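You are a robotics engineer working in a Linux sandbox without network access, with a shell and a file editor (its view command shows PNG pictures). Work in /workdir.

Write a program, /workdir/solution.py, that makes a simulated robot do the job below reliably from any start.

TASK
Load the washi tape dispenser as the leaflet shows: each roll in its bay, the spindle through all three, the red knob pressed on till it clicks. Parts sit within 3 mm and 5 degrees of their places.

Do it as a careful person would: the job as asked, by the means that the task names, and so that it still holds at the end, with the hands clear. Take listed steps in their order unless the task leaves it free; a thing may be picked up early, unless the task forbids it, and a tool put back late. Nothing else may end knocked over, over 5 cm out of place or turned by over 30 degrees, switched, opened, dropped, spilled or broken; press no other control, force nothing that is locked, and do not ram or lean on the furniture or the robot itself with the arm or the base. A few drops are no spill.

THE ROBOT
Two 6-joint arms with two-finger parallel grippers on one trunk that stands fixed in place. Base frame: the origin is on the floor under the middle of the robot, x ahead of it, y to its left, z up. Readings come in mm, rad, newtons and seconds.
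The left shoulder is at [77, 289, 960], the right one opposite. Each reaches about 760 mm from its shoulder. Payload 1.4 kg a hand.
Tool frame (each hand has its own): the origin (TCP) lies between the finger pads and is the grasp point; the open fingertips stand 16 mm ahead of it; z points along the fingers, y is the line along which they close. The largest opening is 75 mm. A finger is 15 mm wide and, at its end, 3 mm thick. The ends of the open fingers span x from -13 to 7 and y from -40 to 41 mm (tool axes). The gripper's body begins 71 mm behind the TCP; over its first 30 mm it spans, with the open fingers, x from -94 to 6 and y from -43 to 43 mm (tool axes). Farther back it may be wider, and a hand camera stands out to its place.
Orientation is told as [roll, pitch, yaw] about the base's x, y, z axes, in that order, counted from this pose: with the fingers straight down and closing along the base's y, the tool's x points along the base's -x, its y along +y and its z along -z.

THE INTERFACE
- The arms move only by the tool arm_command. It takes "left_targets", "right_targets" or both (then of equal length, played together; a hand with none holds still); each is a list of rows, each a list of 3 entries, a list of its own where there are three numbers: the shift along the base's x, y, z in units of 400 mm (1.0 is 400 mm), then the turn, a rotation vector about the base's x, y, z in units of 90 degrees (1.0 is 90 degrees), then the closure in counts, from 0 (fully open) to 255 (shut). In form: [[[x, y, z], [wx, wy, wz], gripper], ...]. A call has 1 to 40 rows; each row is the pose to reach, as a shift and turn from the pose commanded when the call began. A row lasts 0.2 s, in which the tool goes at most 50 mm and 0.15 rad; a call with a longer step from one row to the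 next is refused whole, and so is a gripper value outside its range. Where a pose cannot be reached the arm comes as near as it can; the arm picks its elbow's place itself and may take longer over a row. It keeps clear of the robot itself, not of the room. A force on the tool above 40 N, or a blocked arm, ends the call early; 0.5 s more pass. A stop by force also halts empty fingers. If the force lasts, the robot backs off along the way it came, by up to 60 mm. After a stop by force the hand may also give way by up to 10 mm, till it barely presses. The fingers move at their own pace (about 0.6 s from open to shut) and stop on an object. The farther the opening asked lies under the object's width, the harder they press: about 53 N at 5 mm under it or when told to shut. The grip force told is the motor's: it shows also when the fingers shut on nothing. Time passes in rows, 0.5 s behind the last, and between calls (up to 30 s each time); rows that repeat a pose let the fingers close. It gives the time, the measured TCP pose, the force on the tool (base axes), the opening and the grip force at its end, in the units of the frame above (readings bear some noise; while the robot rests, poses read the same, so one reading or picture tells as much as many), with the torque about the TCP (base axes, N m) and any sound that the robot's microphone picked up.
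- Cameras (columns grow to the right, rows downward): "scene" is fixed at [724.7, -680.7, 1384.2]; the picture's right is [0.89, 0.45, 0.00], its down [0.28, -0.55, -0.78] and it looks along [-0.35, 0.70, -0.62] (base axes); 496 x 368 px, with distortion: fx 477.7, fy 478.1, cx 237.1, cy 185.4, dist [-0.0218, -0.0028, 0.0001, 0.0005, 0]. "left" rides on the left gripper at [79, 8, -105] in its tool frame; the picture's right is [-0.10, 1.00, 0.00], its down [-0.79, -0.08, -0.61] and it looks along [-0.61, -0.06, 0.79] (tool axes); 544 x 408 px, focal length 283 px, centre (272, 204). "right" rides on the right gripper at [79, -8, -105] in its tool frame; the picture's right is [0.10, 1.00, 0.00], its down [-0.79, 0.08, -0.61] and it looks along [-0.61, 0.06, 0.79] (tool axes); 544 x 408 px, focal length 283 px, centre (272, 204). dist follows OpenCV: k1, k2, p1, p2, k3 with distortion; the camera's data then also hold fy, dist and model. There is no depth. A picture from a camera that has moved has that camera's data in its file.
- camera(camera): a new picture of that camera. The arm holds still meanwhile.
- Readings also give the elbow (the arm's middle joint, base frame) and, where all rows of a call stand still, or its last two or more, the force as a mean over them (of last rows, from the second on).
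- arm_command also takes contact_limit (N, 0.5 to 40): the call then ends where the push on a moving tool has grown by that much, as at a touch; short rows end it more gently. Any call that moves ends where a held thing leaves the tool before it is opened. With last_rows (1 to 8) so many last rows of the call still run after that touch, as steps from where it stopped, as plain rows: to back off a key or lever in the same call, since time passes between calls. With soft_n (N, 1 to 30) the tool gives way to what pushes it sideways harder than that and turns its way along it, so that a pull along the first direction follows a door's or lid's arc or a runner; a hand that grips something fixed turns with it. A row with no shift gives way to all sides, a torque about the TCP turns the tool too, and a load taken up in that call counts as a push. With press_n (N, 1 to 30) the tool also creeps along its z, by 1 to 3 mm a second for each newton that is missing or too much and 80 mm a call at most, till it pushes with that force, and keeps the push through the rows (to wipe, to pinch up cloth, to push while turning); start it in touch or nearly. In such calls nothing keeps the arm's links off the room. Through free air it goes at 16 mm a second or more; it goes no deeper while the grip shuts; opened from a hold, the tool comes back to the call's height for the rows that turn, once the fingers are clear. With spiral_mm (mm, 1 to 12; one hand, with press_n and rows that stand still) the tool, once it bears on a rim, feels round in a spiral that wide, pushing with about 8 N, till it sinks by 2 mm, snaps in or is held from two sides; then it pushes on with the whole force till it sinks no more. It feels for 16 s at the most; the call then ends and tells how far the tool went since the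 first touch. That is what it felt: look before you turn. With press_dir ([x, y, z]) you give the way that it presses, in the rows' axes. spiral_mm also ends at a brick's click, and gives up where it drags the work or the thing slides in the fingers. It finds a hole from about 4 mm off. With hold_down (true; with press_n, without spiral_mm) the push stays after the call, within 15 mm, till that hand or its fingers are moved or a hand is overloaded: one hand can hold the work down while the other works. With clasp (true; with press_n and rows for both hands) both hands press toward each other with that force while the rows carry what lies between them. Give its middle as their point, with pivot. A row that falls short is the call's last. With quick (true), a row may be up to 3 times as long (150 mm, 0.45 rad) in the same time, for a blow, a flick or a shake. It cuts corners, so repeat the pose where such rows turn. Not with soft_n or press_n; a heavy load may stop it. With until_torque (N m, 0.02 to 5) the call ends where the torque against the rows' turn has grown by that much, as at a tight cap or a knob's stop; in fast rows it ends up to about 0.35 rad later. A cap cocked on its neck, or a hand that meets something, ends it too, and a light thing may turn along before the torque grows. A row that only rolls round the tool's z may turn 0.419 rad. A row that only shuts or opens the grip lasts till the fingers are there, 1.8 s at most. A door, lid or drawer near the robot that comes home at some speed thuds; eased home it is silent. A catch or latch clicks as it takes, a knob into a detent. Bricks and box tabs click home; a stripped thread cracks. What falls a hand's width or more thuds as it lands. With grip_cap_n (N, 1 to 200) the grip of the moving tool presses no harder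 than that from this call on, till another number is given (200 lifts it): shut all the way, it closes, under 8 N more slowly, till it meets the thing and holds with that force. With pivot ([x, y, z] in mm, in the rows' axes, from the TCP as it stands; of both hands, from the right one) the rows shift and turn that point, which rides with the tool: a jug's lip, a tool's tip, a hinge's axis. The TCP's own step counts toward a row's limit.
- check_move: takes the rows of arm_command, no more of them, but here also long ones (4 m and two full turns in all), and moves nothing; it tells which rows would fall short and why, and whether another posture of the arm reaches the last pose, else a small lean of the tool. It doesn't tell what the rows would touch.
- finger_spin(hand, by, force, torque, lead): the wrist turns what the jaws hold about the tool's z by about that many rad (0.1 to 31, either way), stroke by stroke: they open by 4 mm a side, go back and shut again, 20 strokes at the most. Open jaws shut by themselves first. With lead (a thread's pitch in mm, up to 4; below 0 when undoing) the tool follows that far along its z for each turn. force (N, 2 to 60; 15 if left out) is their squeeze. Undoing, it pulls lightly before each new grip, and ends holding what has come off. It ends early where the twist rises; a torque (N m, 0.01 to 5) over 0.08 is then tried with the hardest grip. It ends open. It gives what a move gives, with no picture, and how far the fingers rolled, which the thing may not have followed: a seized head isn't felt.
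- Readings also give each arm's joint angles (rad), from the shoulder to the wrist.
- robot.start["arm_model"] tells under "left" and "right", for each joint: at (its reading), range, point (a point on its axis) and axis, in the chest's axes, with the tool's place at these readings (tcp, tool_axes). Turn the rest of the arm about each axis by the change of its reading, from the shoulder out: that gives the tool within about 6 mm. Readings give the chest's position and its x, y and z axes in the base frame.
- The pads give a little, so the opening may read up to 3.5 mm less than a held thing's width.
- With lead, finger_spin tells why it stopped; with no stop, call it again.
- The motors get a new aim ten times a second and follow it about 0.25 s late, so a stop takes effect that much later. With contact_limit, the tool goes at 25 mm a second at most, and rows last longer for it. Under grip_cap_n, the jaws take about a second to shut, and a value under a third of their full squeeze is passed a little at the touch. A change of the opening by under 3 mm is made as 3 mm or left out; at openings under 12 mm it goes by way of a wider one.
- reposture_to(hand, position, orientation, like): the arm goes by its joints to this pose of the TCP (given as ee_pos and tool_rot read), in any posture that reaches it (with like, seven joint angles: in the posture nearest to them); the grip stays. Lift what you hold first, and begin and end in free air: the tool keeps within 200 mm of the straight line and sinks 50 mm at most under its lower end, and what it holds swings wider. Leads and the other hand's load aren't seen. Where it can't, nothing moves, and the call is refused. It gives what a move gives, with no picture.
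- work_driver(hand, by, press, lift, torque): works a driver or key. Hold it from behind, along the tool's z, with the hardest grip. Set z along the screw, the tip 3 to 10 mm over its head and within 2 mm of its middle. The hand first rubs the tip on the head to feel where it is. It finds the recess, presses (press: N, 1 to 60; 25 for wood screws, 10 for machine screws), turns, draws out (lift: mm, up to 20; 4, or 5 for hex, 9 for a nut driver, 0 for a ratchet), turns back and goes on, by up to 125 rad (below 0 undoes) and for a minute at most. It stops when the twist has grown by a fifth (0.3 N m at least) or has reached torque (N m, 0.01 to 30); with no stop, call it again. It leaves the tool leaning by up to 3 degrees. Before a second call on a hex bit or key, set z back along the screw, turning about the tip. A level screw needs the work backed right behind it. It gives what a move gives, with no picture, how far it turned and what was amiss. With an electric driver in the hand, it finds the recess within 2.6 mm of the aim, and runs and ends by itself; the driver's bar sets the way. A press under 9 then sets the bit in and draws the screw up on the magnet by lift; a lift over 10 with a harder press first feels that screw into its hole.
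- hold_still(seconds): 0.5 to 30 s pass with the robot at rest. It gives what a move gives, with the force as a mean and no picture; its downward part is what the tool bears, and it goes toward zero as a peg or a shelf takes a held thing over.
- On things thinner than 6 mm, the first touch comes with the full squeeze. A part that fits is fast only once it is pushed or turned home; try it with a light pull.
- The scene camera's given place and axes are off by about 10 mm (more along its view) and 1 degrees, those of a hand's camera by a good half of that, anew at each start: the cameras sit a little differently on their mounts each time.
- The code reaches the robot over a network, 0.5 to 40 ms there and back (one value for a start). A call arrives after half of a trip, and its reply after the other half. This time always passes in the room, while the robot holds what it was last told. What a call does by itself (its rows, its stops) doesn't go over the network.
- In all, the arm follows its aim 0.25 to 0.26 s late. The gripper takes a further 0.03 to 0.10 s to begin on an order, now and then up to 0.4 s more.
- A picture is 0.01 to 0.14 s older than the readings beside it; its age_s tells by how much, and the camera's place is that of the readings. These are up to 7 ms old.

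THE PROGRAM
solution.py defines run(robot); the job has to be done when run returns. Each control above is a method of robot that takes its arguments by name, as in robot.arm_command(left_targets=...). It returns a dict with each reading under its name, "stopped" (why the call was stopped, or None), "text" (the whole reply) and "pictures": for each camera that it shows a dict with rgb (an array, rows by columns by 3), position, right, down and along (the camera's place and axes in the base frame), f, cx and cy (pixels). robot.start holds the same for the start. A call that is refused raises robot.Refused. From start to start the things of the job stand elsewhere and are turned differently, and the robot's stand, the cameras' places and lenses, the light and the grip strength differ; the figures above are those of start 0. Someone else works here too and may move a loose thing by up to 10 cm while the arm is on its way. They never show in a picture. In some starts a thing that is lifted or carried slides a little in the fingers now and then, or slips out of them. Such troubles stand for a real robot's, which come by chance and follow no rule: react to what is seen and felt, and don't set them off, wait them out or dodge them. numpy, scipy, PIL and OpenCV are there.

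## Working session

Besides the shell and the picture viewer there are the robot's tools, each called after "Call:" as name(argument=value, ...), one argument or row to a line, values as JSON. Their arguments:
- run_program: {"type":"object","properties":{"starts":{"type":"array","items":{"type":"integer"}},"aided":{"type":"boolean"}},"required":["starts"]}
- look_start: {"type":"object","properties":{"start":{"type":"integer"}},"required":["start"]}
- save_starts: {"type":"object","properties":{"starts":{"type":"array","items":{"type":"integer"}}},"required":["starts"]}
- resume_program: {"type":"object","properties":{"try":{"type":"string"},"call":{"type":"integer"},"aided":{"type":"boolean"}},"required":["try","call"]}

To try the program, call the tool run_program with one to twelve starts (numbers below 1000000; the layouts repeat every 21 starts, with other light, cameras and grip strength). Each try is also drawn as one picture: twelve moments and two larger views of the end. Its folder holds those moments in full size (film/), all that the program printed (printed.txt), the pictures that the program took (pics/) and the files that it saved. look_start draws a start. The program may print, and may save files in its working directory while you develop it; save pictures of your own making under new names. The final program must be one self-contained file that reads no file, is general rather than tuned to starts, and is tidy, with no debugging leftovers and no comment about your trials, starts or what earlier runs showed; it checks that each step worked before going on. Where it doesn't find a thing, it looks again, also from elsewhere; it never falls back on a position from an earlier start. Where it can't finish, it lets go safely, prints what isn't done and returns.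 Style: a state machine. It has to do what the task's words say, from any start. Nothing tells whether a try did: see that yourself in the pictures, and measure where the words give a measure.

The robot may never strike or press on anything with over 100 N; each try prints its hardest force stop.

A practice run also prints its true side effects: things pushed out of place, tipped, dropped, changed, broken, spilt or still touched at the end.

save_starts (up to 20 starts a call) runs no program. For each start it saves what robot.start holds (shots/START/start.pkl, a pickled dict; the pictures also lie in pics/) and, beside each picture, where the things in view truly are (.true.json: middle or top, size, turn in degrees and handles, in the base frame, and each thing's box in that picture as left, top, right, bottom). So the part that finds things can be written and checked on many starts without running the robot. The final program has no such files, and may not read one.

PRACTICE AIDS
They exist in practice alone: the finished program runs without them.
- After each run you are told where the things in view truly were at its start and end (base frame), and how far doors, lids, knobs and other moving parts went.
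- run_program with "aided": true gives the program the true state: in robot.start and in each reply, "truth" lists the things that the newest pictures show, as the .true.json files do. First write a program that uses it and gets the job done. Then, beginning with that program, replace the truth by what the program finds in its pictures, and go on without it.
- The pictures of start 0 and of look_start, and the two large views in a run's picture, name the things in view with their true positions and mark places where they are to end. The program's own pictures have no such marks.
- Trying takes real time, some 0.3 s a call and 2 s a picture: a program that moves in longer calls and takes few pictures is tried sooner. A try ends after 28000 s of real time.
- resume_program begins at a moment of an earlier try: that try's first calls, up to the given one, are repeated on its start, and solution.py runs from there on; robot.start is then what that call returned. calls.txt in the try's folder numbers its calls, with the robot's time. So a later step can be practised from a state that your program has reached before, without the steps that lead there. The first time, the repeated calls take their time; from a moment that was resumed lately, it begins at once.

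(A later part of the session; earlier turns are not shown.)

```bash
cd /workdir && cat src/h_work.py src/i_job.py
```

```text
# ---------------------------------------------------------------- skills

STAND_WEIGHT, STAND_MIDDLE = 5.8, (0, 0, 15)
SPAN = SHAFT_LENGTH + (HEAD_LENGTH + KNOB_LENGTH) / 2       # from the head's middle to the seated knob's
FLEX = 0.68                                 # mm for each newton that the hands press together with
# A roll comes down clear of its neighbours: its heights over the seat, and its offsets along the axis there.
DESCENT = (68, 55, 32)
ENTRY = {"teal": (5, 5, 2), "pink": (2, 2, 0), "yellow": (-2.3, -2.3, -2)}


class Changed(Exception):
    """Things aren't as the plan took them to be."""


class Worker(Body):
    """Looks, takes things and puts them down."""

    def __init__(self, robot):
        super().__init__(robot)
        self.world = Planner(self.arms)
        self.stand, self.other = self.world.stand, self.world.other
        self.views = []                     # the newest pictures
        self.alarms = Counter()             # how often each thing was missed while the work was on another

    def picture(self, arm):
        return View(self.robot.camera(camera=arm.hand)["pictures"][arm.hand], arm, self.arms)

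    def look(self, arms, things):
        """Refine the poses of the things from new pictures; tells the best score of each that was in sight."""
        for arm in self.arms:
            self.world.age(arm, arm.q)
        self.views, scores = [self.picture(arm) for arm in arms], {}
        #D before=snap(self)
        for view in self.views:
            for thing in things:
                score = self.world.track(view, thing)
                #D note_track(self,view,thing,score)
                if score is not None:
                    scores[thing] = max(score, scores.get(thing, 0))
        #D note_look(self,before,things)
        return scores

    def confirm(self, arms, *things):
        """See that the things are in their places. Only what a hand holds may be out of sight."""
        scores = self.look(arms, things)
        for thing in things:
            if scores.get(thing, isinstance(thing.parent, Arm)) < Scene.SEEN:
                raise Changed(f"the {thing.name} isn't where it was expected")

    def watch(self, arm, *things):
        """See these things and look over all others, since they may have been moved meanwhile."""
        world = self.world
        before = {t: world.pose(t) for t in world.known() if t.parent is None}
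        scores = self.look([arm, self.other(arm)], world.known())
        for thing in things:
            if scores.get(thing, 0) < Scene.SEEN:
                raise Changed(f"the {thing.name} isn't where it was expected")
        for other, M in before.items():
            score = scores.get(other, 1)
            if score < Scene.SURE and not world.find_again(other, self.views) and score < 0.15 and self.alarms[other] < 2:
                self.alarms[other] += 1
                raise Changed(f"the {other.name} isn't where it was expected")
            if np.linalg.norm((world.pose(other) - M)[:2, 3]) > 20:
                raise Changed(f"the {other.name} has been moved")

    def go(self, arm, goal, width=None):
        """Travel to these joint angles, while the fingers open to this width. An idle arm makes way."""
        world, other, span = self.world, self.other(arm), max(arm.width, width or 0)
        if np.abs(goal - arm.q).max() < 0.02:
            if width is not None and arm.closure != closure_for(width):
                self.set_fingers(arm, width)
            return
        route, parked = world.route(arm, goal, span, other.q), world.parked(other)
        if route.ease < GOOD + 0.3 and not world.held(other) and np.abs(parked - other.q).max() > 0.1:
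            first, then = world.route(other, parked, other.width, arm.q), world.route(arm, goal, span, parked)
            if first.safe and first.cost + then.cost < route.cost + 500 and then.ease > route.ease:
                #D say('go',other.hand,len(first.path),round(first.ease,1),'makes way',round(route.ease,1))
                self.follow({other: first.path}, FAST)
                route = then
        #D say('go',arm.hand,len(route.path),round(route.ease,1))
        if not route.safe:
            raise Changed("there is no free way")
        arm.closure = arm.closure if width is None else closure_for(width)
        self.follow({arm: route.path}, FAST if route.ease > FAIR else 0.6 * FAST)

    def park(self, arm):
        self.go(arm, self.world.parked(arm), 75)

    def miss(self, arm, M):
        distance, angle = gap(arm.tool(), M)
        return np.hypot(distance, 50 * angle)

    def glide(self, arm, M, speed=SLOW, within=0.0, free=True):
        """Go straight to a pose. With `within`, make up for what the joints fall short by."""
        for attempt in range(4):
            path = arm.joints(line(arm.tool(), M, 5))
            if arm.room(path[-1]) < min(-0.3, arm.room(arm.q)):
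                raise Changed("a pose is out of reach")
            self.follow({arm: path}, GENTLE if attempt else speed, free=free)
            #D say('  glide',arm.hand,attempt,'miss %.1f'%self.miss(arm,M),M[:3,3]-arm.tool()[:3,3])
            if not 0 < within < self.miss(arm, M):
                return
            if self.miss(arm, M) > (8 if attempt else 12):
                raise Changed("something is in the way")

    def reach_for(self, move, watchful=True):
        """Bring the open fingers round a thing, by sight."""
        arm, thing, world = move.arm, move.thing, self.world
        marks = [self.stand] if thing.parent is self.stand else []

        def tool(height):
            return above(world.pose(thing) @ move.spin @ move.grip, height)
        self.go(arm, arm.joints(tool(HOVER)), WIDTHS[thing.name] + OPENING)
        if watchful:
            self.watch(arm, thing)
        else:
            self.confirm([arm], *marks, thing)
        for height, within in ((24, 2), (0, 1.5)):
            self.glide(arm, tool(height), within=within)
            self.confirm([arm], *marks, thing)
        if self.miss(arm, tool(0)) > 1.5:
            self.glide(arm, tool(0), GENTLE, 1)

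    def clasp(self, move):
        """Shut the fingers on a thing, which they centre between them."""
        arm, thing, world = move.arm, move.thing, self.world
        place = inv(arm.tool()) @ world.pose(thing) @ move.spin
        self.set_fingers(arm, 0)
        #D say('clasp',thing.name,arm.width,untwist(place@move.grip)*[1,1,1,57,57,57])
        off = untwist(place @ move.grip) * [1, 0, 1, 0, 1, 0]
        world.put(thing, arm.tool() @ twist(off) @ inv(move.grip), (1, 0.4, 1), (DEG, 2 * DEG, DEG), arm)
        thing.handled = True
        arm.push_point = apply(thing.origin, [STAND_MIDDLE if thing is self.stand else (0, 0, 0)])[0]
        self.check_hold(arm)

    def holds(self, arm):
        return -6 < arm.width - WIDTHS[self.world.held(arm).name] < 3

    def check_hold(self, arm):
        if not self.holds(arm):
            raise Changed(f"the {self.world.held(arm).name} isn't held well")

    def lift(self, arm, height=45):
        if self.world.held(arm) is self.stand:
            self.bear({arm: STAND_WEIGHT * UP})
        self.glide(arm, shift(0, 0, height) @ arm.tool())
        self.check_hold(arm)

    def holding(self, move, M):
        """The tool's pose that brings what it holds to M."""
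        place = move.thing.origin
        return M @ inv(place if move.thing is self.stand else spun(place, inv(move.grip)[:3, 1]))

    def loading_pose(self, move, place):
        return self.holding(move, self.world.pose(self.stand) @ place)

    def let_go(self, arm, width):
        if arm.push.any():
            self.bear({arm: np.zeros(3)})
        self.set_fingers(arm, width + OPENING - 3)

    def withdraw(self, arm, height=45):
        self.glide(arm, above(arm.tool(), height))

    def leave_in_stand(self, arm):
        """Let go of a part that has reached its seat, or is threaded, and take the hand away."""
        world, part = self.world, self.world.held(arm)
        place = seats(part.name)[0]
        if part.name not in ROLLS:
            place = place @ shift(-max(world.shortfall(part), -2), 0, 0)
        self.let_go(arm, WIDTHS[part.name])
        world.put(part, world.pose(self.stand) @ place, (1.5, 0.7, 0.7), (0, 0.7 * DEG, 0.7 * DEG), self.stand)
        self.withdraw(arm)

    def lay_down(self, move):
        """Set the held thing down on the table."""
        arm, thing, world = move.arm, move.thing, self.world
        height = move.end[2, 3] - world.table

        def tool(over):
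            return self.holding(move, pose(move.end[:3, :3], [*move.end[:2, 3], world.table + height + over]))
        self.park(self.other(arm))
        self.go(arm, arm.joints(tool(40)))
        self.check_hold(arm)
        self.watch(arm, thing)
        self.glide(arm, tool(10), within=2)
        self.confirm([arm], thing)
        self.glide(arm, tool(-1), GENTLE, free=False)
        self.let_go(arm, WIDTHS[thing.name])
        world.lay(thing, pose(move.end[:3, :3], [*world.pose(thing)[:2, 3], world.table + height]), 3, 3 * DEG)
        self.withdraw(arm)
        self.confirm([arm], thing)

    def bring(self, move, place, within, arms):
        """Bring the held part to a place in the stand's frame, by sight. `within` gives what may be
        left along the stand's axes in mm, and of the angle."""
        arm, thing, world = move.arm, move.thing, self.world
        for _ in range(5):
            self.glide(arm, self.loading_pose(move, place), within=min(within[:3]))
            self.check_hold(arm)
            self.confirm(arms, self.stand, thing)
            now = world.in_stand(thing)
            off = np.abs([*(now - place)[:3, 3], np.linalg.norm(np.cross(now[:3, 0], place[:3, 0]))]) / within
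            #D say('bring',thing.name,place[:3,3],'off',(now-place)[:3,3],'%.1f'%(off[3]*within[3]*57),'in hand',untwist(spun(thing.origin,inv(move.grip)[:3,1])@move.grip)*[1,1,1,57,57,57])
            if off.max() < 1:
                return
        if off.max() > 2.5:
            raise Changed(f"the {thing.name} can't be lined up")

    def arrive(self, move, places, middle, toward, weights):
        """Carry the part to the first of these places in the stand's frame, and have the other
        hand's camera watch while it goes through them."""
        world, arm, other = self.world, move.arm, self.other(move.arm)
        self.go(arm, arm.joints(self.loading_pose(move, places[0])))
        self.check_hold(arm)
        stand = world.pose(self.stand)
        beside = [arm.joints(self.loading_pose(move, place)) for place in places]
        things = [(move.thing, stand @ places[-1]), (self.stand, stand)]
        self.go(other, world.viewpoint(other, stand @ shift(*middle), toward, weights, beside, things), 75)
        self.watch(arm, self.stand, move.thing)
        if not world.can_load(move):
            raise Changed(f"the {move.thing.name} can't be loaded as it is held")

    def working_in(self, move, place, radius, nod):
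        """Joint angles that take the held part to a place in the stand's frame, circling."""
        goal = self.world.pose(self.stand) @ place
        now = spun(self.world.pose(move.thing), goal[:3, 1])
        return [move.arm.joints(self.holding(move, M)) for M in circling(now, goal, radius, nod)]

    def squeeze(self, paths, force, rows=8):
        """Take both hands along their paths, while they come to push toward each other with this force."""
        axis = self.world.pose(self.stand)[:3, 0]
        self.follow(paths, GENTLE, {self.left: force * axis, self.right: -force * axis}, rows, free=False)

    def clicked(self):
        return "snap" in self.heard or "click" in self.heard


# ---------------------------------------------------------------- the job

# Poses to look from, for the left hand: azimuth, tilt and place of the tool.
OVERVIEW = [(-8, 0, (300, 130, 1010)), (-8, 24, (350, 140, 1030)), (-8, 46, (340, 150, 1050))]
ELSEWHERE = [(-60, 5, (400, 220, 930)), (20, -15, (330, 110, 930)), (-25, 10, (450, 100, 940))]


class Job(Worker):
    """The state machine: each state is a method that returns the next one, or None at the end."""

    def __init__(self, robot):
        super().__init__(robot)
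        self.parts = [t for t in self.world.things.values() if t is not self.stand]     # in the leaflet's order
        self.spindle, self.knob = self.parts[-2:]
        self.move = self.source = None      # the move under way, and the pose that its thing was taken from
        self.backing = None                 # the right hand's grip on the head, while the knob is pressed on
        self.shifts, self.searches = Counter(), Counter()
        self.setbacks = 0                   # of the move under way

    def run(self):
        state, troubles = self.survey, 0
        for _ in range(120):
            if state is None:
                break
            #D note_state(self,state)
            try:
                state = state()
            except (Changed, Stopped, self.robot.Refused) as trouble:
                #D say('TROUBLE',trouble)
                print(f"{state.__name__}: {trouble}")
                troubles, self.setbacks = troubles + 1, self.setbacks + 1
                state = self.recover if troubles < 12 else self.give_up if troubles < 15 else None
        for part in self.parts:
            if not self.done(part):
                print(f"Not done: the {part.name}{' roll' * (part.name in ROLLS)} isn't in its place.")

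    def done(self, part):
        return self.world.loaded(part) and (part is not self.knob or self.clicked())

    def scout(self, lookouts):
        """Pictures from these poses, by the hands that are free."""
        world, views = self.world, []
        for azimuth, tilt, (x, y, z) in lookouts:
            for arm in (a for a in self.arms if not world.held(a)):
                goal = arm.joints(pose(hand_turn(arm.side * azimuth * DEG, tilt * DEG), (x, arm.side * y, z)))
                if world.ease_at(arm, goal[None], 75, {}, None, [self.other(arm).q])[0] > GOOD:
                    with suppress(Changed):
                        self.go(arm, goal, 75)
                        views.append(self.picture(arm))
        return views

    def locate(self, views):
        """Check where the things are, and search for those that aren't there."""
        world = self.world
        for thing in world.things.values():
            if thing in world.known() and (isinstance(thing.parent, Arm) or self.is_there(thing, views)):
                continue
            if thing.parent is self.stand and self.stand.origin is None:
                continue
            thing.origin = None
            places = world.places_in_stand(thing)
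            if not (places and world.find_in_stand(thing, places, views)):
                world.find(thing, views)
        world.note_rest()

    def is_there(self, thing, views):
        world, before = self.world, self.world.save()
        if world.judge(thing, views, unseen=1) > (0.33 if thing.parent is None else 0.2):
            return True
        world.restore(before)
        return False

    # states

    def survey(self):
        """Look over the table, and learn how the cameras sit and what colour they give it."""
        world, views = self.world, []
        for azimuth, tilt, (x, y, z) in OVERVIEW:
            self.follow({a: [a.joints(pose(hand_turn(a.side * azimuth * DEG, tilt * DEG), (x, a.side * y, z)))]
                         for a in self.arms}, FAST)
            views += [self.picture(arm) for arm in self.arms]
        for arm in self.arms:
            locate_camera(arm, [v for v in views if v.arm is arm])
        world.set_white(views)
        if not world.find(self.stand, views) and not world.find(self.stand, views + self.scout(ELSEWHERE[:2])):
            print("The stand isn't to be seen.")
            return None
        world.find_leaflet(views)
        world.map_table(views)
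        for part in self.parts:
            world.find(part, views)
        world.map_table(views)
        world.note_rest()
        return self.choose

    def search(self):
        """Look again, and from elsewhere if something is still missing."""
        world = self.world
        missing = [t for t in self.parts if t not in world.known() and not t.handled]
        views = [self.picture(arm) for arm in self.arms] + self.scout(OVERVIEW[:2])
        self.locate(views)
        if len(world.known()) < len(world.things):
            for arm in filter(world.held, self.arms):
                self.go(arm, world.aside(arm))
                views += [self.picture(arm)] + self.scout(OVERVIEW[:2])
            self.locate(views + self.scout(ELSEWHERE))
        world.claim(t for t in missing if t in world.known())
        self.searches.update(t for t in world.things.values() if t not in world.known())
        return self.choose

    def choose(self):
        world = self.world
        #D report(self)
        part = next((p for p in self.parts if not self.done(p)), None)
        for thing in (t for t in world.things.values() if t not in world.known()):
            if self.searches[thing] < (2 if thing in (part, self.stand) else 1):
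                return self.search
        if self.stand.origin is None or part and part.origin is None:
            return self.give_up
        if any(map(world.held, self.arms)):
            return self.go_on
        if part is None:
            return self.inspect
        self.move, self.setbacks = world.next_move(part, self.shifts), 0
        return self.fetch if self.move else self.give_up

    def fetch(self):
        move, world = self.move, self.world
        arm, thing = move.arm, move.thing
        threaded = thing.parent is self.stand and thing.name not in ROLLS
        self.park(self.other(arm))
        self.reach_for(move)
        self.source = world.pose(thing) if thing.parent is None else None
        world.note_rest()
        self.clasp(move)
        if not threaded:
            self.lift(arm)
            self.confirm([arm], thing)
        return self.delivery()

    def delivery(self):
        if not self.move.loads:
            return self.set_down
        return {self.spindle: self.thread_spindle, self.knob: self.offer_knob}.get(self.move.thing, self.seat_roll)

    def go_on(self):
        """After a setback, deliver what the hand holds if that can still be done, and else lay it down."""
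        move, world = self.move, self.world
        if not move.loads:
            self.move = world.laying(move, move.end)
        elif self.setbacks > 2 or not world.can_load(move) or world.unsettled():
            self.move = world.laying(move, self.source)
        return self.delivery()

    def set_down(self):
        self.lay_down(self.move)
        self.shifts[self.move.thing] += 1
        return self.choose

    def seat_roll(self):
        move, world = self.move, self.world
        arm, roll = move.arm, move.thing
        high, over, near = (shift(x, 0, z) @ move.end for x, z in zip(ENTRY[roll.name], DESCENT))
        self.arrive(move, [high, move.end], (ROLLS[roll.name][1], AXIS[0], 55), (0.2 * move.end[0, 0], -0.5, 1), (8, 0.3, 0.3))
        self.bring(move, over, (1.2, 3, 3, 2 * DEG), self.arms)
        self.bring(move, near, (2, 2, 3, 2 * DEG), self.arms)
        for back, drop in ((0.8, 7), (1.8, 9), (0, 11)):        # a leaning hand jams only on the ridge ahead of it
            low, last = (shift(0, 0, z) @ move.end @ shift(-back, 0, 0) for z in (17, 1))
            self.bring(move, low, (1, 1.5, 2.5, 1.2 * DEG), self.arms)
            self.glide(arm, self.loading_pose(move, last), GENTLE, free=False)
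            self.confirm(self.arms, self.stand, roll)
            #D say('before release',world.in_stand(roll)[:3,3]-move.end[:3,3])
            if world.misfit(roll)[0] < drop:
                break
        else:
            raise Changed(f"the {roll.name} roll doesn't go down into its bay")
        self.leave_in_stand(arm)
        self.confirm(self.arms, self.stand, roll)
        #D say('seated',roll.name,roll.origin[:3,3]-move.end[:3,3],roll.origin[:3,0]*57)
        return self.choose

    def thread_spindle(self):
        move, world, arm, spindle = self.move, self.world, self.right, self.spindle
        length = SHAFT_LENGTH + PIN_LENGTH

        def short(by):
            return move.end @ shift(-by, 0, 0)
        if world.shortfall(spindle) > length:
            places = [shift(0, 0, 45) @ short(TRAVEL), short(0), short(TRAVEL)]
            self.arrive(move, places, (70, *AXIS), (-0.2, -1, 0.6), (3, 1, 3))
            self.bring(move, short(TRAVEL), (2, 2, 2, 1.5 * DEG), self.arms)
            self.bring(move, short(length + 3), (1.5, 1, 1, 1 * DEG), self.arms)
        for by, tight in ((102, False), (85, True), (55, False), (20, False), (0, True)):
            for push in (1.0, 2.0, 2.8) if tight else (0, 1.0, 2.0):
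                if world.shortfall(spindle) > by + 2.5:
                    path = self.working_in(move, short(by), 0, (push > 0) * (0.4 + 0.3 * push) * DEG)
                    self.follow({arm: path}, GENTLE, {arm: -push * world.pose(self.stand)[:3, 0]}, 8, free=False)
                    self.confirm(self.arms, self.stand, spindle)
                    #D say('insert',by,push,world.in_stand(spindle)[:3,3]-short(by)[:3,3],world.in_stand(spindle)[:3,0]*57,world.pose(self.stand)[:2,3],heading(world.pose(self.stand))*57.3)
            if world.shortfall(spindle) > by + THREADED["spindle"] - 1:
                raise Changed("the spindle doesn't go in")
        self.leave_in_stand(arm)
        self.confirm(self.arms, self.stand, spindle)
        #D say('seated spindle',spindle.origin[:3,3]-move.end[:3,3],spindle.origin[:3,0]*57)
        return self.choose

    def offer_knob(self):
        """Line the knob up with the pin, and take hold of the spindle's head to back it."""
        move, world = self.move, self.world

        def before_pin(by):
            return move.end @ shift(-PIN_LENGTH - by, 0, 0)
        apart = world.shortfall(self.knob) > THREADED["knob"]
        if apart:
            places = [shift(0, 0, 45) @ before_pin(15), before_pin(0)]
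            self.arrive(move, places, (-65, *AXIS), (0, -1, 1), (5, 0.5, 0.5))
            self.bring(move, before_pin(9), (2, 1.5, 1.5, 1.2 * DEG), self.arms)
        self.backing = world.regrip(self.spindle, [self.left.joints(self.loading_pose(move, move.end))])
        self.reach_for(self.backing, watchful=False)
        self.clasp(self.backing)
        self.confirm([self.right], self.stand, self.spindle)
        if apart:
            self.bring(move, before_pin(3), (2, 0.6, 0.6, 1.2 * DEG), [self.left])
        return self.press_knob

    def press_knob(self):
        """Work the knob onto the pin lightly, then press it and the head together till it clicks."""
        world, left, right = self.world, self.left, self.right
        for force, radius in ((2.5, 0.7), (3.5, 1.8), (5, 3)):
            paths = {left: self.working_in(self.move, self.move.end, radius, 0),
                     right: self.working_in(self.backing, self.backing.end, 0, 0.3 * radius * DEG)}
            self.squeeze(paths, force, 20)
            left_to_go = gap(world.pose(self.knob), world.pose(self.spindle))[0] + FLEX * force - SPAN
            #D say('engage',force,'left to go %.1f'%left_to_go,world.in_stand(self.knob)[:3,3],world.in_stand(self.spindle)[:3,3])
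            if left_to_go < 6.5:
                break
        else:
            raise Changed("the knob doesn't go onto the pin")
        goals = {arm: path[-1:] for arm, path in paths.items()}
        for peak in (20, 24, 28, 32):
            if not self.clicked():
                with suppress(Stopped):     # the robot eases off by itself where a push seems to be blocked
                    self.squeeze(goals, 10)
                    #D say('press',peak,world.in_stand(self.knob)[:3,3],world.in_stand(self.spindle)[:3,3],left.force,right.force)
                    self.surge(peak / 10)
        self.squeeze(goals, 0.5, 10)
        if not self.clicked():
            raise Changed("the knob doesn't click")
        self.leave_in_stand(left)
        self.follow({right: goals[right]}, GENTLE, {right: -1.2 * world.pose(self.stand)[:3, 0]}, 4, free=False)
        self.leave_in_stand(right)
        return self.choose

    def inspect(self):
        """See that every part sits in its place, and take the hands away."""
        world = self.world
        for arm in self.arms:
            self.park(arm)
        views = []
        for arm in self.arms:
            target = world.pose(self.stand) @ shift(-25 * arm.side, *AXIS)
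            self.go(arm, world.viewpoint(arm, target @ shift(0, 0, 30), (-0.3 * arm.side, -0.4, 1), (3, 1, 1)), 75)
            views.append(self.picture(arm))
            self.park(arm)
        for thing in world.things.values():
            world.judge(thing, views)
            #D if thing is not self.stand: say('final',thing.name,world.in_stand(thing)[:3,3]-seats(thing.name)[0][:3,3],'%.1f'%(world.misfit(thing)[1]*57))
        return None if all(map(self.done, self.parts)) else self.choose

    def recover(self):
        """Get the hands out of harm's way with what they still hold."""
        world = self.world
        for arm in (a for a in self.arms if world.held(a) and not self.holds(a)):
            world.held(arm).origin = None
        pushing = {arm: np.zeros(3) for arm in self.arms if arm.push.any() and world.held(arm) is not self.stand}
        if pushing:
            self.bear(pushing)
        for arm in self.arms:
            thing = world.held(arm)
            short = world.shortfall(thing) if thing in (self.spindle, self.knob) and self.stand in world.known() else np.inf
            if thing is None and arm.closure == 255 and arm.width > 3:
                self.let_go(arm, arm.width)
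            elif thing and short < THREADED.get(thing.name, 0):
                self.leave_in_stand(arm)
            elif short < (TRAVEL if thing is self.spindle else PIN_LENGTH + 10):
                back = (TRAVEL if thing is self.spindle else PIN_LENGTH + 10) - short
                self.glide(arm, pose(p=-back * world.pose(thing)[:3, 0]) @ arm.tool(), 2 * GENTLE, free=False)
            height = world.table + 115 - arm.tool()[2, 3]
            if height > 10 or world.held(arm) is self.stand:
                (self.lift if world.held(arm) else self.withdraw)(arm, max(height, 0))
        return self.search

    def give_up(self):
        """Lay down what a hand holds, and take the hands away."""
        world = self.world
        if any(map(world.held, self.arms)):
            move = world.laying(self.move, self.source if self.move.loads else self.move.end)
            self.lay_down(move)
        for arm in self.arms:
            self.park(arm)


def run(robot):
    Job(robot).run()
```

```bash
cd /workdir && cat src/f_scene.py src/e_world.py
```

```text
def resting_poses(name):
    """The ways in which a thing can lie on the table, at the origin; the usual one comes first."""
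    def turned(count, M, full=2):
        return list(pose(about(2, np.arange(count) * full * np.pi / count)) @ M)
    if name == "stand":
        return [turned(24, np.eye(4))]
    if name == "spindle":
        middle = shift(-SHAFT_LENGTH / 2, 0, 0)
        lean = pose(about(1, (HEAD_RADIUS - SHAFT_RADIUS) / SHAFT_LENGTH))
        return [turned(36, shift(0, 0, REST_HEIGHT) @ middle), turned(24, middle @ shift(0, 0, HEAD_RADIUS) @ lean)]
    if name == "knob":
        up = shift(0, 0, KNOB_LENGTH / 2)
        return [[up @ FLAT], [up @ inv(FLAT)], turned(12, shift(0, 0, KNOB_RADIUS))]
    return [[shift(0, 0, ROLLS[name][0] / 2) @ FLAT], turned(6, shift(0, 0, ROLL_RADIUS), 1)]


def distance_from(cells):
    return CELL * cv2.distanceTransform(np.uint8(~cells), cv2.DIST_L2, 5).clip(max=250)


def look_up(cells, points):
    i, j = (((points[..., k] - GRID[0, 0, k]) / CELL + 0.5).astype(int).clip(0, cells.shape[k] - 1) for k in (0, 1))
    return cells[i, j]


class Scene(Estimate):
    """Finds and follows the things in pictures, and maps the leaflet and the free table."""

    SIZES = {"stand": (120, 120), "spindle": (125, 15), "knob": (30, 30), **dict.fromkeys(ROLLS, (50, 50))}
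    LEAN = np.tan(20 * DEG)                 # of the leaflet
    SEEN, SURE = 0.25, 0.42                 # least score of a fit that is expected, and of one that isn't
    FOUND = {"stand": 0.42, "spindle": 0.44, "knob": 0.55, **dict.fromkeys(ROLLS, 0.35)}    # in a search

    def __init__(self, arms):
        super().__init__(arms)
        self.leaflet = None                 # direction away from the robot, and the distance of its foot
        self.inland = np.full(GRID.shape[:2], 999.0)        # distance from the edge of the table
        self.open = np.full(GRID.shape[:2], 999.0)          # distance from things that aren't the job's

    def known(self):
        return [t for t in self.things.values()
                if t.origin is not None and (t.parent is not self.stand or self.stand.origin is not None)]

    def covers(self, view, thing=None):
        """Everything else that may hide a thing in this view."""
        back, out = inv(view.camera()), []
        for arm, q, width in view.postures:
            margin = 0.3 if thing and thing.parent is arm else 1.2 if arm is view.arm else 2.5
            out.append((hand_solid(round(width), arm is not view.arm), back @ arm.tool(q), margin))
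            if arm is not view.arm:
                out += [(solid, back @ M, 0.0) for solid, M in zip(LIMBS, arm.limbs(q))]
        return out + [(t.solid, back @ self.pose(t), 0.0) for t in self.known() if t is not thing]

    def set_white(self, views):
        """The table is the least warm of the bright surfaces below the cameras."""
        for arm in self.arms:
            pixels = []
            for v in (v for v in views if v.arm is arm):
                clear = v.from_above(v.clear_of(self.covers(v)), self.table) > 0.99
                near = (np.abs(GRID - [480, 0]) < [180, 250]).all(-1)
                pixels.append(v.from_above(v.image, self.table)[clear & near])
            pixels = np.vstack(pixels)
            pixels = pixels[(pixels.mean(1) > np.percentile(pixels.mean(1), 30)) & (pixels.max(1) < 250)]
            order = np.argsort(pixels[:, 2] / pixels[:, 0])
            arm.white = np.median(pixels[order[int(0.75 * len(order)):int(0.95 * len(order))]], 0)

    def match(self, view, thing, start, expected, spread, others, blurs=(2.5, 1.7, 1.1, 0.8, 0.8)):
        """Fit from this start; the score counts edges, colour and nearness to what is expected."""
        fit = view.fit(thing.solid, start, expected, spread + np.diag([1e-2] * 3 + [1e-6] * 3), others, blurs)
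        if fit is None:
            return 0, None
        patch = view.patch(thing, fit[0], others)
        colours = np.maximum(view.colour(thing.name), 0.5 * view.unclear())
        colour = view.sample(colours, patch[None]).mean() if len(patch) > 4 else 0
        mask = view.silhouette(thing.solid, fit[0])
        around = cv2.dilate(mask, np.ones((11, 11))) > cv2.dilate(mask, np.ones((3, 3)))
        outside = view.colour(thing.name)[around].mean()
        return fit[3] - 0.4 * max(0, 0.65 - colour + outside), fit

    def track(self, view, thing, least=0.3):
        """Refine a thing's pose from a view and tell the score, or None if it should be out of sight."""
        self.age(view.arm, view.q)
        others = self.covers(view, thing)
        expected = inv(view.camera()) @ self.pose(thing)
        length = view.outline(thing.solid, expected, others)[3].sum()
        whole = thing.solid.visible(inv(expected)[:3, 3])[:, 13].sum() * view.f[0] / np.linalg.norm(expected[:3, 3])
        if length < max(40, 0 if thing.name == "spindle" and thing.parent else 0.75 * least * whole):
            return None
        expected, J = self.expect(view, thing)
        nudge = self.nudge(thing)
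        spread = J @ self.P @ J.T + self.doubt(thing, *nudge)
        reach = 2.5 * np.sqrt(np.trace(spread[:3, :3]) / 2) * view.f[0] / np.linalg.norm(expected[:3, 3])
        starts = expected, view.slide(thing, expected, others, min(reach, 40))[1]
        score, fit = max((self.match(view, thing, M, expected, spread, others) for M in starts),
                         key=lambda m: m[0] - 0.002 * min(self.innovation(thing, expected, J, m[1])[2], 50) if m[1] else -1)
        if score < self.SURE + 0.1 and thing.parent is None:
            wide = self.cast_about(view, thing, expected, 9 * spread, others)
            if wide[0] > max(self.SURE, score + 0.1):
                score, fit = wide
        if score < self.SEEN:
            return score
        before = self.P.copy()
        for _ in range(6 if score > self.SURE else 2):
            if self.innovation(thing, expected, J, fit)[2] < 20:
                self.update(thing, expected, J, fit)
                return score
            #D say('    loosen',thing.name,view.arm.hand,untwist(inv(expected)@fit[0])*[1,1,1,57,57,57])
            self.loosen(thing, *nudge)
            if thing.parent is not view.arm:
                self.loosen_arm(view.arm)
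        self.P = before
        return 0

    def cast_about(self, view, thing, expected, spread, others):
        """The best fit a little way off what is expected, also nearer or farther."""
        far = np.linalg.norm(expected[:3, 3])
        slid = [view.slide(thing, pose(p=expected[:3, 3] * d / far) @ expected, others, 16 * view.f[0] / far)
                for d in (-16, -8, 0, 8, 16)]
        return max((self.match(view, thing, M, expected, spread, others, (4, 3, 2, 1.3, 0.8, 0.8))
                    for _, M in sorted(slid, key=lambda s: -s[0])[:2]), key=lambda m: m[0])

    def nudge(self, thing):
        """How far a thing may have slid unnoticed, along and about its parent's axes."""
        if thing.parent is None:
            rise = 2.5 if thing.name == "spindle" else 0.1
            return (3, 3, rise), (0.5 * rise * DEG, 0.5 * rise * DEG, 3 * DEG)
        if thing.parent is self.stand:
            return (1.5, 0.7, 0.7), (0, 1.5 * DEG, 1.5 * DEG)
        return (1.5, 0.5, 1.5), (0.5 * DEG, 3 * DEG, 0.5 * DEG)

    def before_leaflet(self, points):
        away, foot = self.leaflet
        back = np.minimum(self.LEAN * (points[..., 2] - self.table), 165)       # higher up there is a wall
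        return (foot + back - points[..., :2] @ away) / np.hypot(1, self.LEAN)

    def candidates(self, view, thing):
        """Spots on the table where a patch of the thing's colour and size is seen."""
        clear = view.clear_of(self.covers(view, thing))
        patch, table = (view.from_above(view.colour(n) * clear, self.table + 20) for n in (thing.name, "table"))
        length, width = np.array(self.SIZES[thing.name]) / CELL
        size, n = (length + width) / 2, int(length)
        cells, response = np.moveaxis(np.mgrid[-n:n + 1, -n:n + 1], 0, -1), 0
        for c, s in circle(1, 24)[:1 if length == width else 12]:
            u, v = cells @ [c, s] / length, cells @ [-s, c] / width
            core = (u * u + v * v < 0.3) if length == width else (np.abs(u) < 0.5) & (np.abs(v) < 0.5)
            rim = (cv2.dilate(np.uint8(core), np.ones((9, 9))) > 0) & ~core
            response = np.maximum(response, cv2.filter2D(patch, -1, core / core.sum() - 1.3 * rim / rim.sum()))
        response = response * (cv2.GaussianBlur(table, (0, 0), 0.3 * size + 3) / 0.25).clip(max=1) * (self.inland > -10)
        peaks = (response == cv2.dilate(response, np.ones((int(size),) * 2))) & (response > 0.08)
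        return [(r, view, spot) for r, spot in zip(response[peaks], GRID[peaks])]

    def guesses(self, thing, view, spot):
        """Fits of the thing, in each way that it can lie, at a spot of one view."""
        self.age(view.arm, view.q)
        others, back = self.covers(view, thing), inv(view.camera())
        reach = (0.2 * self.SIZES[thing.name][0] + 8) * view.f[0] / np.linalg.norm(apply(back, [[*spot, self.table]]))
        for poses in resting_poses(thing.name):
            slid = [(*view.slide(thing, back @ G, others, reach), G) for G in shift(*spot, self.table) @ poses]
            for _, start, guess in sorted(slid, key=lambda s: -s[0])[:1 + len(poses) // 8]:
                self.lay(thing, guess, 20, 12 * DEG)
                expected, J = self.expect(view, thing)
                score, fit = self.match(view, thing, start, expected, J @ self.P @ J.T, others, (4, 3, 2, 1.3, 0.8, 0.8))
                if score > self.FOUND[thing.name]:
                    seen, k = view.camera() @ fit[0], int(abs(guess[2, 0]) > 0.5)
                    yaw = np.arctan2(*seen[1::-1, k]) - np.arctan2(*guess[1::-1, k])
                    yield score, pose(about(2, yaw) @ guess[:3, :3], [*seen[:2, 3], guess[2, 3]]), view, fit

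    def find(self, thing, views, tries=5):
        """Search these views for a thing that may lie anywhere on the table."""
        spots = sorted((c for v in views for c in self.candidates(v, thing)), key=lambda c: -c[0])
        guesses = sorted((g for _, view, spot in spots[:tries] for g in self.guesses(thing, view, spot)),
                         key=lambda g: -g[0])
        thing.origin = None
        before, judged = self.save(), []
        for score, M, view, fit in guesses:
            if len(judged) > 4 or score < guesses[0][0] - 0.2:
                break
            if not any(np.abs((M - N)[:3, [0, 3]] / [0.2, 8]).max() < 1 for _, N, _ in judged):
                self.lay(thing, M, 20, 12 * DEG)
                self.age(view.arm, view.q)
                self.update(thing, *self.expect(view, thing), fit)
                scores = [score] + [s for v in views if v is not view for s in [self.track(v, thing, 0.6)] if s is not None]
                moved = not thing.handled and abs(M[2, 3] - self.table - resting_poses(thing.name)[0][0][2, 3]) > 4
                judged.append(((np.sum(scores) + 0.2) / (len(scores) + 0.5) - 0.05 * moved, M, self.save()))
                self.restore(before)
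        score, _, state = max(judged, key=lambda j: j[0], default=(0, 0, 0))
        #D say('find',thing.name,*['%.2f %s %s;'%(s,M[:3,3].round(),M[:3,0].round(1)) for s,M,_ in judged])
        if score > self.FOUND[thing.name]:
            self.restore(state)
        return thing.origin is not None

    def judge(self, thing, views, unseen=0):
        """Follow a thing through the views and tell how well they bear out its pose."""
        scores = [s for view in views for s in [self.track(view, thing, 0.45)] if s is not None]
        #D say('judge',thing.name,np.array(scores)*10)
        return (np.sum(scores) + 0.1) / (len(scores) + 0.5) if scores else unseen

    def find_in_stand(self, part, places, views):
        """Try these poses in the stand's frame for a part."""
        part.origin = None
        before, judged = self.save(), []
        for M in places:
            self.put(part, self.pose(self.stand) @ M, (2, 1, 1), (0, 1.5 * DEG, 1.5 * DEG), self.stand)
            judged.append((self.judge(part, views), self.save()))
            self.restore(before)
        score, state = max(judged, key=lambda j: j[0])
        if score > 0.35:
            self.restore(state)
        return part.origin is not None

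    def find_again(self, thing, views):
        """Search for a thing on the table; if it isn't found, it stays where it was thought to be."""
        before, thing.origin = self.save(), None
        found = self.find(thing, views)
        if not found:
            self.restore(before)
        return found

    def find_leaflet(self, views):
        """The leaning plane behind the stand on which the print agrees between the two cameras."""
        prints = []
        for v in views:
            clear, light = v.clear_of(self.covers(v)), np.log(v.image.mean(2) + 20)
            fine, coarse = (cv2.GaussianBlur(light * clear, (0, 0), s) / (cv2.GaussianBlur(clear, (0, 0), s) + 1e-3)
                            for s in (2, 9))
            prints.append((fine - coarse).clip(-0.25, 0.25) * clear)
        middle = self.pose(self.stand)[:2, 3]
        along, height = np.mgrid[-260:261:10, 20:280:10].reshape(2, -1)

        def best(angles, distances):
            scores = []
            for a in angles:
                away = distances[:, None] + height * self.LEAN
                flat = np.stack(np.broadcast_arrays(away, along, self.table + height), -1)
                points = apply(pose(about(2, a), [*middle, 0]), flat)
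                left, right = (sum(v.at(p, points) for v, p in zip(views, prints) if v.arm is arm) for arm in self.arms)
                scores.append((left * right).sum(1))
            i, j = np.unravel_index(np.argmax(scores), np.shape(scores))
            return angles[i], distances[j]
        angle, distance = best(np.arange(-80, 81, 4) * DEG, np.arange(30, 340, 8))
        angle, distance = best(angle + np.arange(-4, 5) * DEG, distance + np.arange(-10, 11, 2))
        away = np.array([np.cos(angle), np.sin(angle)])
        self.leaflet = away, middle @ away + distance

    def map_table(self, views):
        """The table is the plain grey area round the stand; what else stands on it is clutter."""
        grey = seen = 0
        for v in views:
            clear = v.clear_of(self.covers(v))
            soft = cv2.GaussianBlur(np.log(v.image.mean(2) + 20), (0, 0), 1)
            plain = np.hypot(cv2.Sobel(soft, -1, 1, 0), cv2.Sobel(soft, -1, 0, 1)) < 0.4
            grey = grey + v.from_above(v.colour("table") * plain * clear, self.table)
            seen = seen + v.from_above(clear, self.table)
        before = GRID @ self.leaflet[0] < self.leaflet[1]
        free = cv2.morphologyEx(np.uint8((grey > 0.45 * seen + 0.2) & before), cv2.MORPH_OPEN, np.ones((3, 3)))
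        count, labels = cv2.connectedComponents(free)
        near = np.linalg.norm(GRID - self.pose(self.stand)[:2, 3], axis=2) < 250
        sizes = np.bincount(labels[near & (free > 0)], minlength=count)
        cells = cv2.findNonZero(np.uint8(sizes[labels] > 0.15 * sizes.max()))
        top = cv2.fillConvexPoly(np.zeros_like(free), cv2.convexHull(cells), 1)
        self.inland = distance_from(top == 0) - distance_from(top > 0)
        self.open = distance_from((self.inland > 12) & (grey < 0.4 * seen) & (seen > 0.5))
        self.claim(self.known())

    def claim(self, things):
        """What was seen at the places of these things isn't clutter."""
        ground, clutter = np.dstack([GRID, np.full(GRID.shape[:2], self.table + 20)]), self.open == 0
        for thing in things:
            clutter &= thing.solid.distance(apply(inv(self.pose(thing)), ground)) > 32
        self.open = distance_from(cv2.morphologyEx(np.uint8(clutter), cv2.MORPH_OPEN, np.ones((3, 3))) > 0)


# ---------------------------------------------------------------- what is where

FLAT = pose(about(1, np.pi / 2))            # a part lying with its x downward


class Thing:
    def __init__(self, name, solid, slot):
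        self.name, self.solid, self.slot = name, solid, slot
        self.parent = None                  # the table, an arm or the stand
        self.origin = None                  # pose in the parent's frame; None while it is not found
        self.handled = False


class Estimate:
    """Kalman filter over the errors of both arms, the table's height and the poses of the things."""

    ARM_SPREAD = np.r_[np.array([0.7, 0.7, 0.7, 2.5, 2, 3]) * DEG, 15, 8, 8, [0.6 * DEG] * 3]
    TIP_SPREAD = np.array([3.5, 8, 3.0])                    # of the fingertips' place as the arms stand at first
    PLAY = np.r_[[1.1] * 3, [0.4 * DEG] * 3]                # the part of an arm's error that changes as it moves
    TABLE = 36

    def __init__(self, arms):
        self.arms = list(arms)
        solids = {"stand": stand_solid(), **{name: roll_solid(ROLLS[name][0]) for name in ROLLS},
                  "spindle": spindle_solid(), "knob": knob_solid()}
        self.things = {n: Thing(n, s, np.arange(6) + 37 + 6 * i) for i, (n, s) in enumerate(solids.items())}
        self.stand = self.things["stand"]
        self.x = np.zeros(37 + 6 * len(solids))
        self.x[self.TABLE] = 740
        self.P = np.diag(np.r_[np.tile(np.r_[self.ARM_SPREAD, self.PLAY], 2), 15, np.ones(6 * len(solids))] ** 2)
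        self.slots = {arm: np.arange(18) + 18 * i for i, arm in enumerate(self.arms)}
        self.last_q = {arm: arm.q for arm in self.arms}
        for arm, k in self.slots.items():
            J = np.array([(arm.tool(error=e) - arm.tool())[:3, 3] / 1e-6 for e in 1e-6 * np.eye(18)]).T
            P = self.P[np.ix_(k, k)]
            self.P[np.ix_(k, k)] = np.linalg.inv(np.linalg.inv(P) + J.T @ np.diag(self.TIP_SPREAD ** -2) @ J)

    @property
    def table(self):
        return self.x[self.TABLE]

    def save(self):
        return self.x.copy(), self.P.copy(), dict(self.last_q), [(t.parent, t.origin) for t in self.things.values()]

    def restore(self, state):
        self.x, self.P, self.last_q = state[0].copy(), state[1].copy(), dict(state[2])
        for thing, place in zip(self.things.values(), state[3]):
            thing.parent, thing.origin = place
        for arm in self.arms:
            arm.error = self.x[self.slots[arm]]

    def frame(self, parent, x):
        if parent is None:
            return shift(0, 0, x[self.TABLE])
        return parent.tool(error=x[self.slots[parent]]) if isinstance(parent, Arm) else self.pose(parent, x)

    def pose(self, thing, x=None):
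        x = self.x if x is None else x
        return self.frame(thing.parent, x) @ thing.origin @ twist(x[thing.slot])

    def put(self, thing, M, shifts, turns, parent=None):
        """Set a thing's pose anew, with its uncertainty along and about the parent's axes."""
        thing.parent, thing.origin = parent, inv(self.frame(parent, self.x)) @ M
        self.x[thing.slot] = self.P[thing.slot] = self.P[:, thing.slot] = 0
        self.loosen(thing, shifts, turns)

    def lay(self, thing, M, shift_by, turn_by):
        self.put(thing, M, (shift_by, shift_by, 0.15), (0.1 * DEG, 0.1 * DEG, turn_by))

    def doubt(self, thing, shifts, turns):
        R = np.kron(np.eye(2), thing.origin[:3, :3])
        return R.T @ np.diag(np.r_[shifts, turns] ** 2.0) @ R

    def loosen(self, thing, shifts, turns):
        self.P[np.ix_(thing.slot, thing.slot)] += self.doubt(thing, shifts, turns)

    def loosen_arm(self, arm):
        k = self.slots[arm]
        self.P[k, k] += np.r_[0.1 * self.ARM_SPREAD, 1.5 * self.PLAY] ** 2

    def age(self, arm, q):
        """Forget as much of the arm's play as it has moved."""
        keep = np.exp(-np.abs(q - self.last_q[arm]).max() / 0.6 - 0.01)
        k = self.slots[arm][12:]
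        self.x[k] *= keep
        self.P[k] *= keep
        self.P[:, k] *= keep
        self.P[k, k] += (1 - keep ** 2) * self.PLAY ** 2
        self.last_q[arm], arm.error = q, self.x[self.slots[arm]]

    def expect(self, view, thing):
        """The thing's pose in the camera's frame and its derivative by the state."""
        def relative(x):
            return inv(view.camera(x[self.slots[view.arm]])) @ self.pose(thing, x)
        used, link = [self.TABLE, *self.slots[view.arm]], thing
        while isinstance(link, Thing):
            used, link = used + [*link.slot], link.parent
        M, J = relative(self.x), np.zeros((6, len(self.x)))
        for i in {*used, *self.slots.get(link, [])}:
            D = inv(M) @ relative(self.x + 1e-6 * (np.arange(len(self.x)) == i))
            J[:, i] = np.array([*D[:3, 3], D[2, 1], D[0, 2], D[1, 0]]) / 1e-6
        return M, J

    def innovation(self, thing, expected, J, fit):
        """Gain terms of a fit, and how surprising it is."""
        M, H, g = fit[:3]
        ray = np.r_[inv(M)[:3, 3] * 0.005, 0, 0, 0]
        spin = 0.2 * DEG if thing is self.stand else 3.0
        floor = np.diag(np.r_[[np.linalg.norm(ray) / 5] * 3, spin, 0.2 * DEG, 0.2 * DEG] ** 2) + np.outer(ray, ray)
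        residual = g + H @ untwist(inv(expected) @ M)
        soften = np.linalg.inv(np.eye(6) + H @ (J @ self.P @ J.T + floor))
        miss = np.linalg.solve(H + 1e-3 * np.diag([1, 1, 1, 300, 300, 300]), residual)
        return soften @ H, soften @ residual, miss @ soften @ H @ miss

    def update(self, thing, expected, J, fit):
        H, g, _ = self.innovation(thing, expected, J, fit)
        K = self.P @ J.T
        self.x += K @ g
        self.P -= K @ H @ K.T
        self.P = (self.P + self.P.T) / 2
        for other in self.things.values():
            if other.origin is not None:
                other.origin = other.origin @ twist(self.x[other.slot])
                self.x[other.slot] = 0
        for arm in self.arms:
            arm.error = self.x[self.slots[arm]]
```

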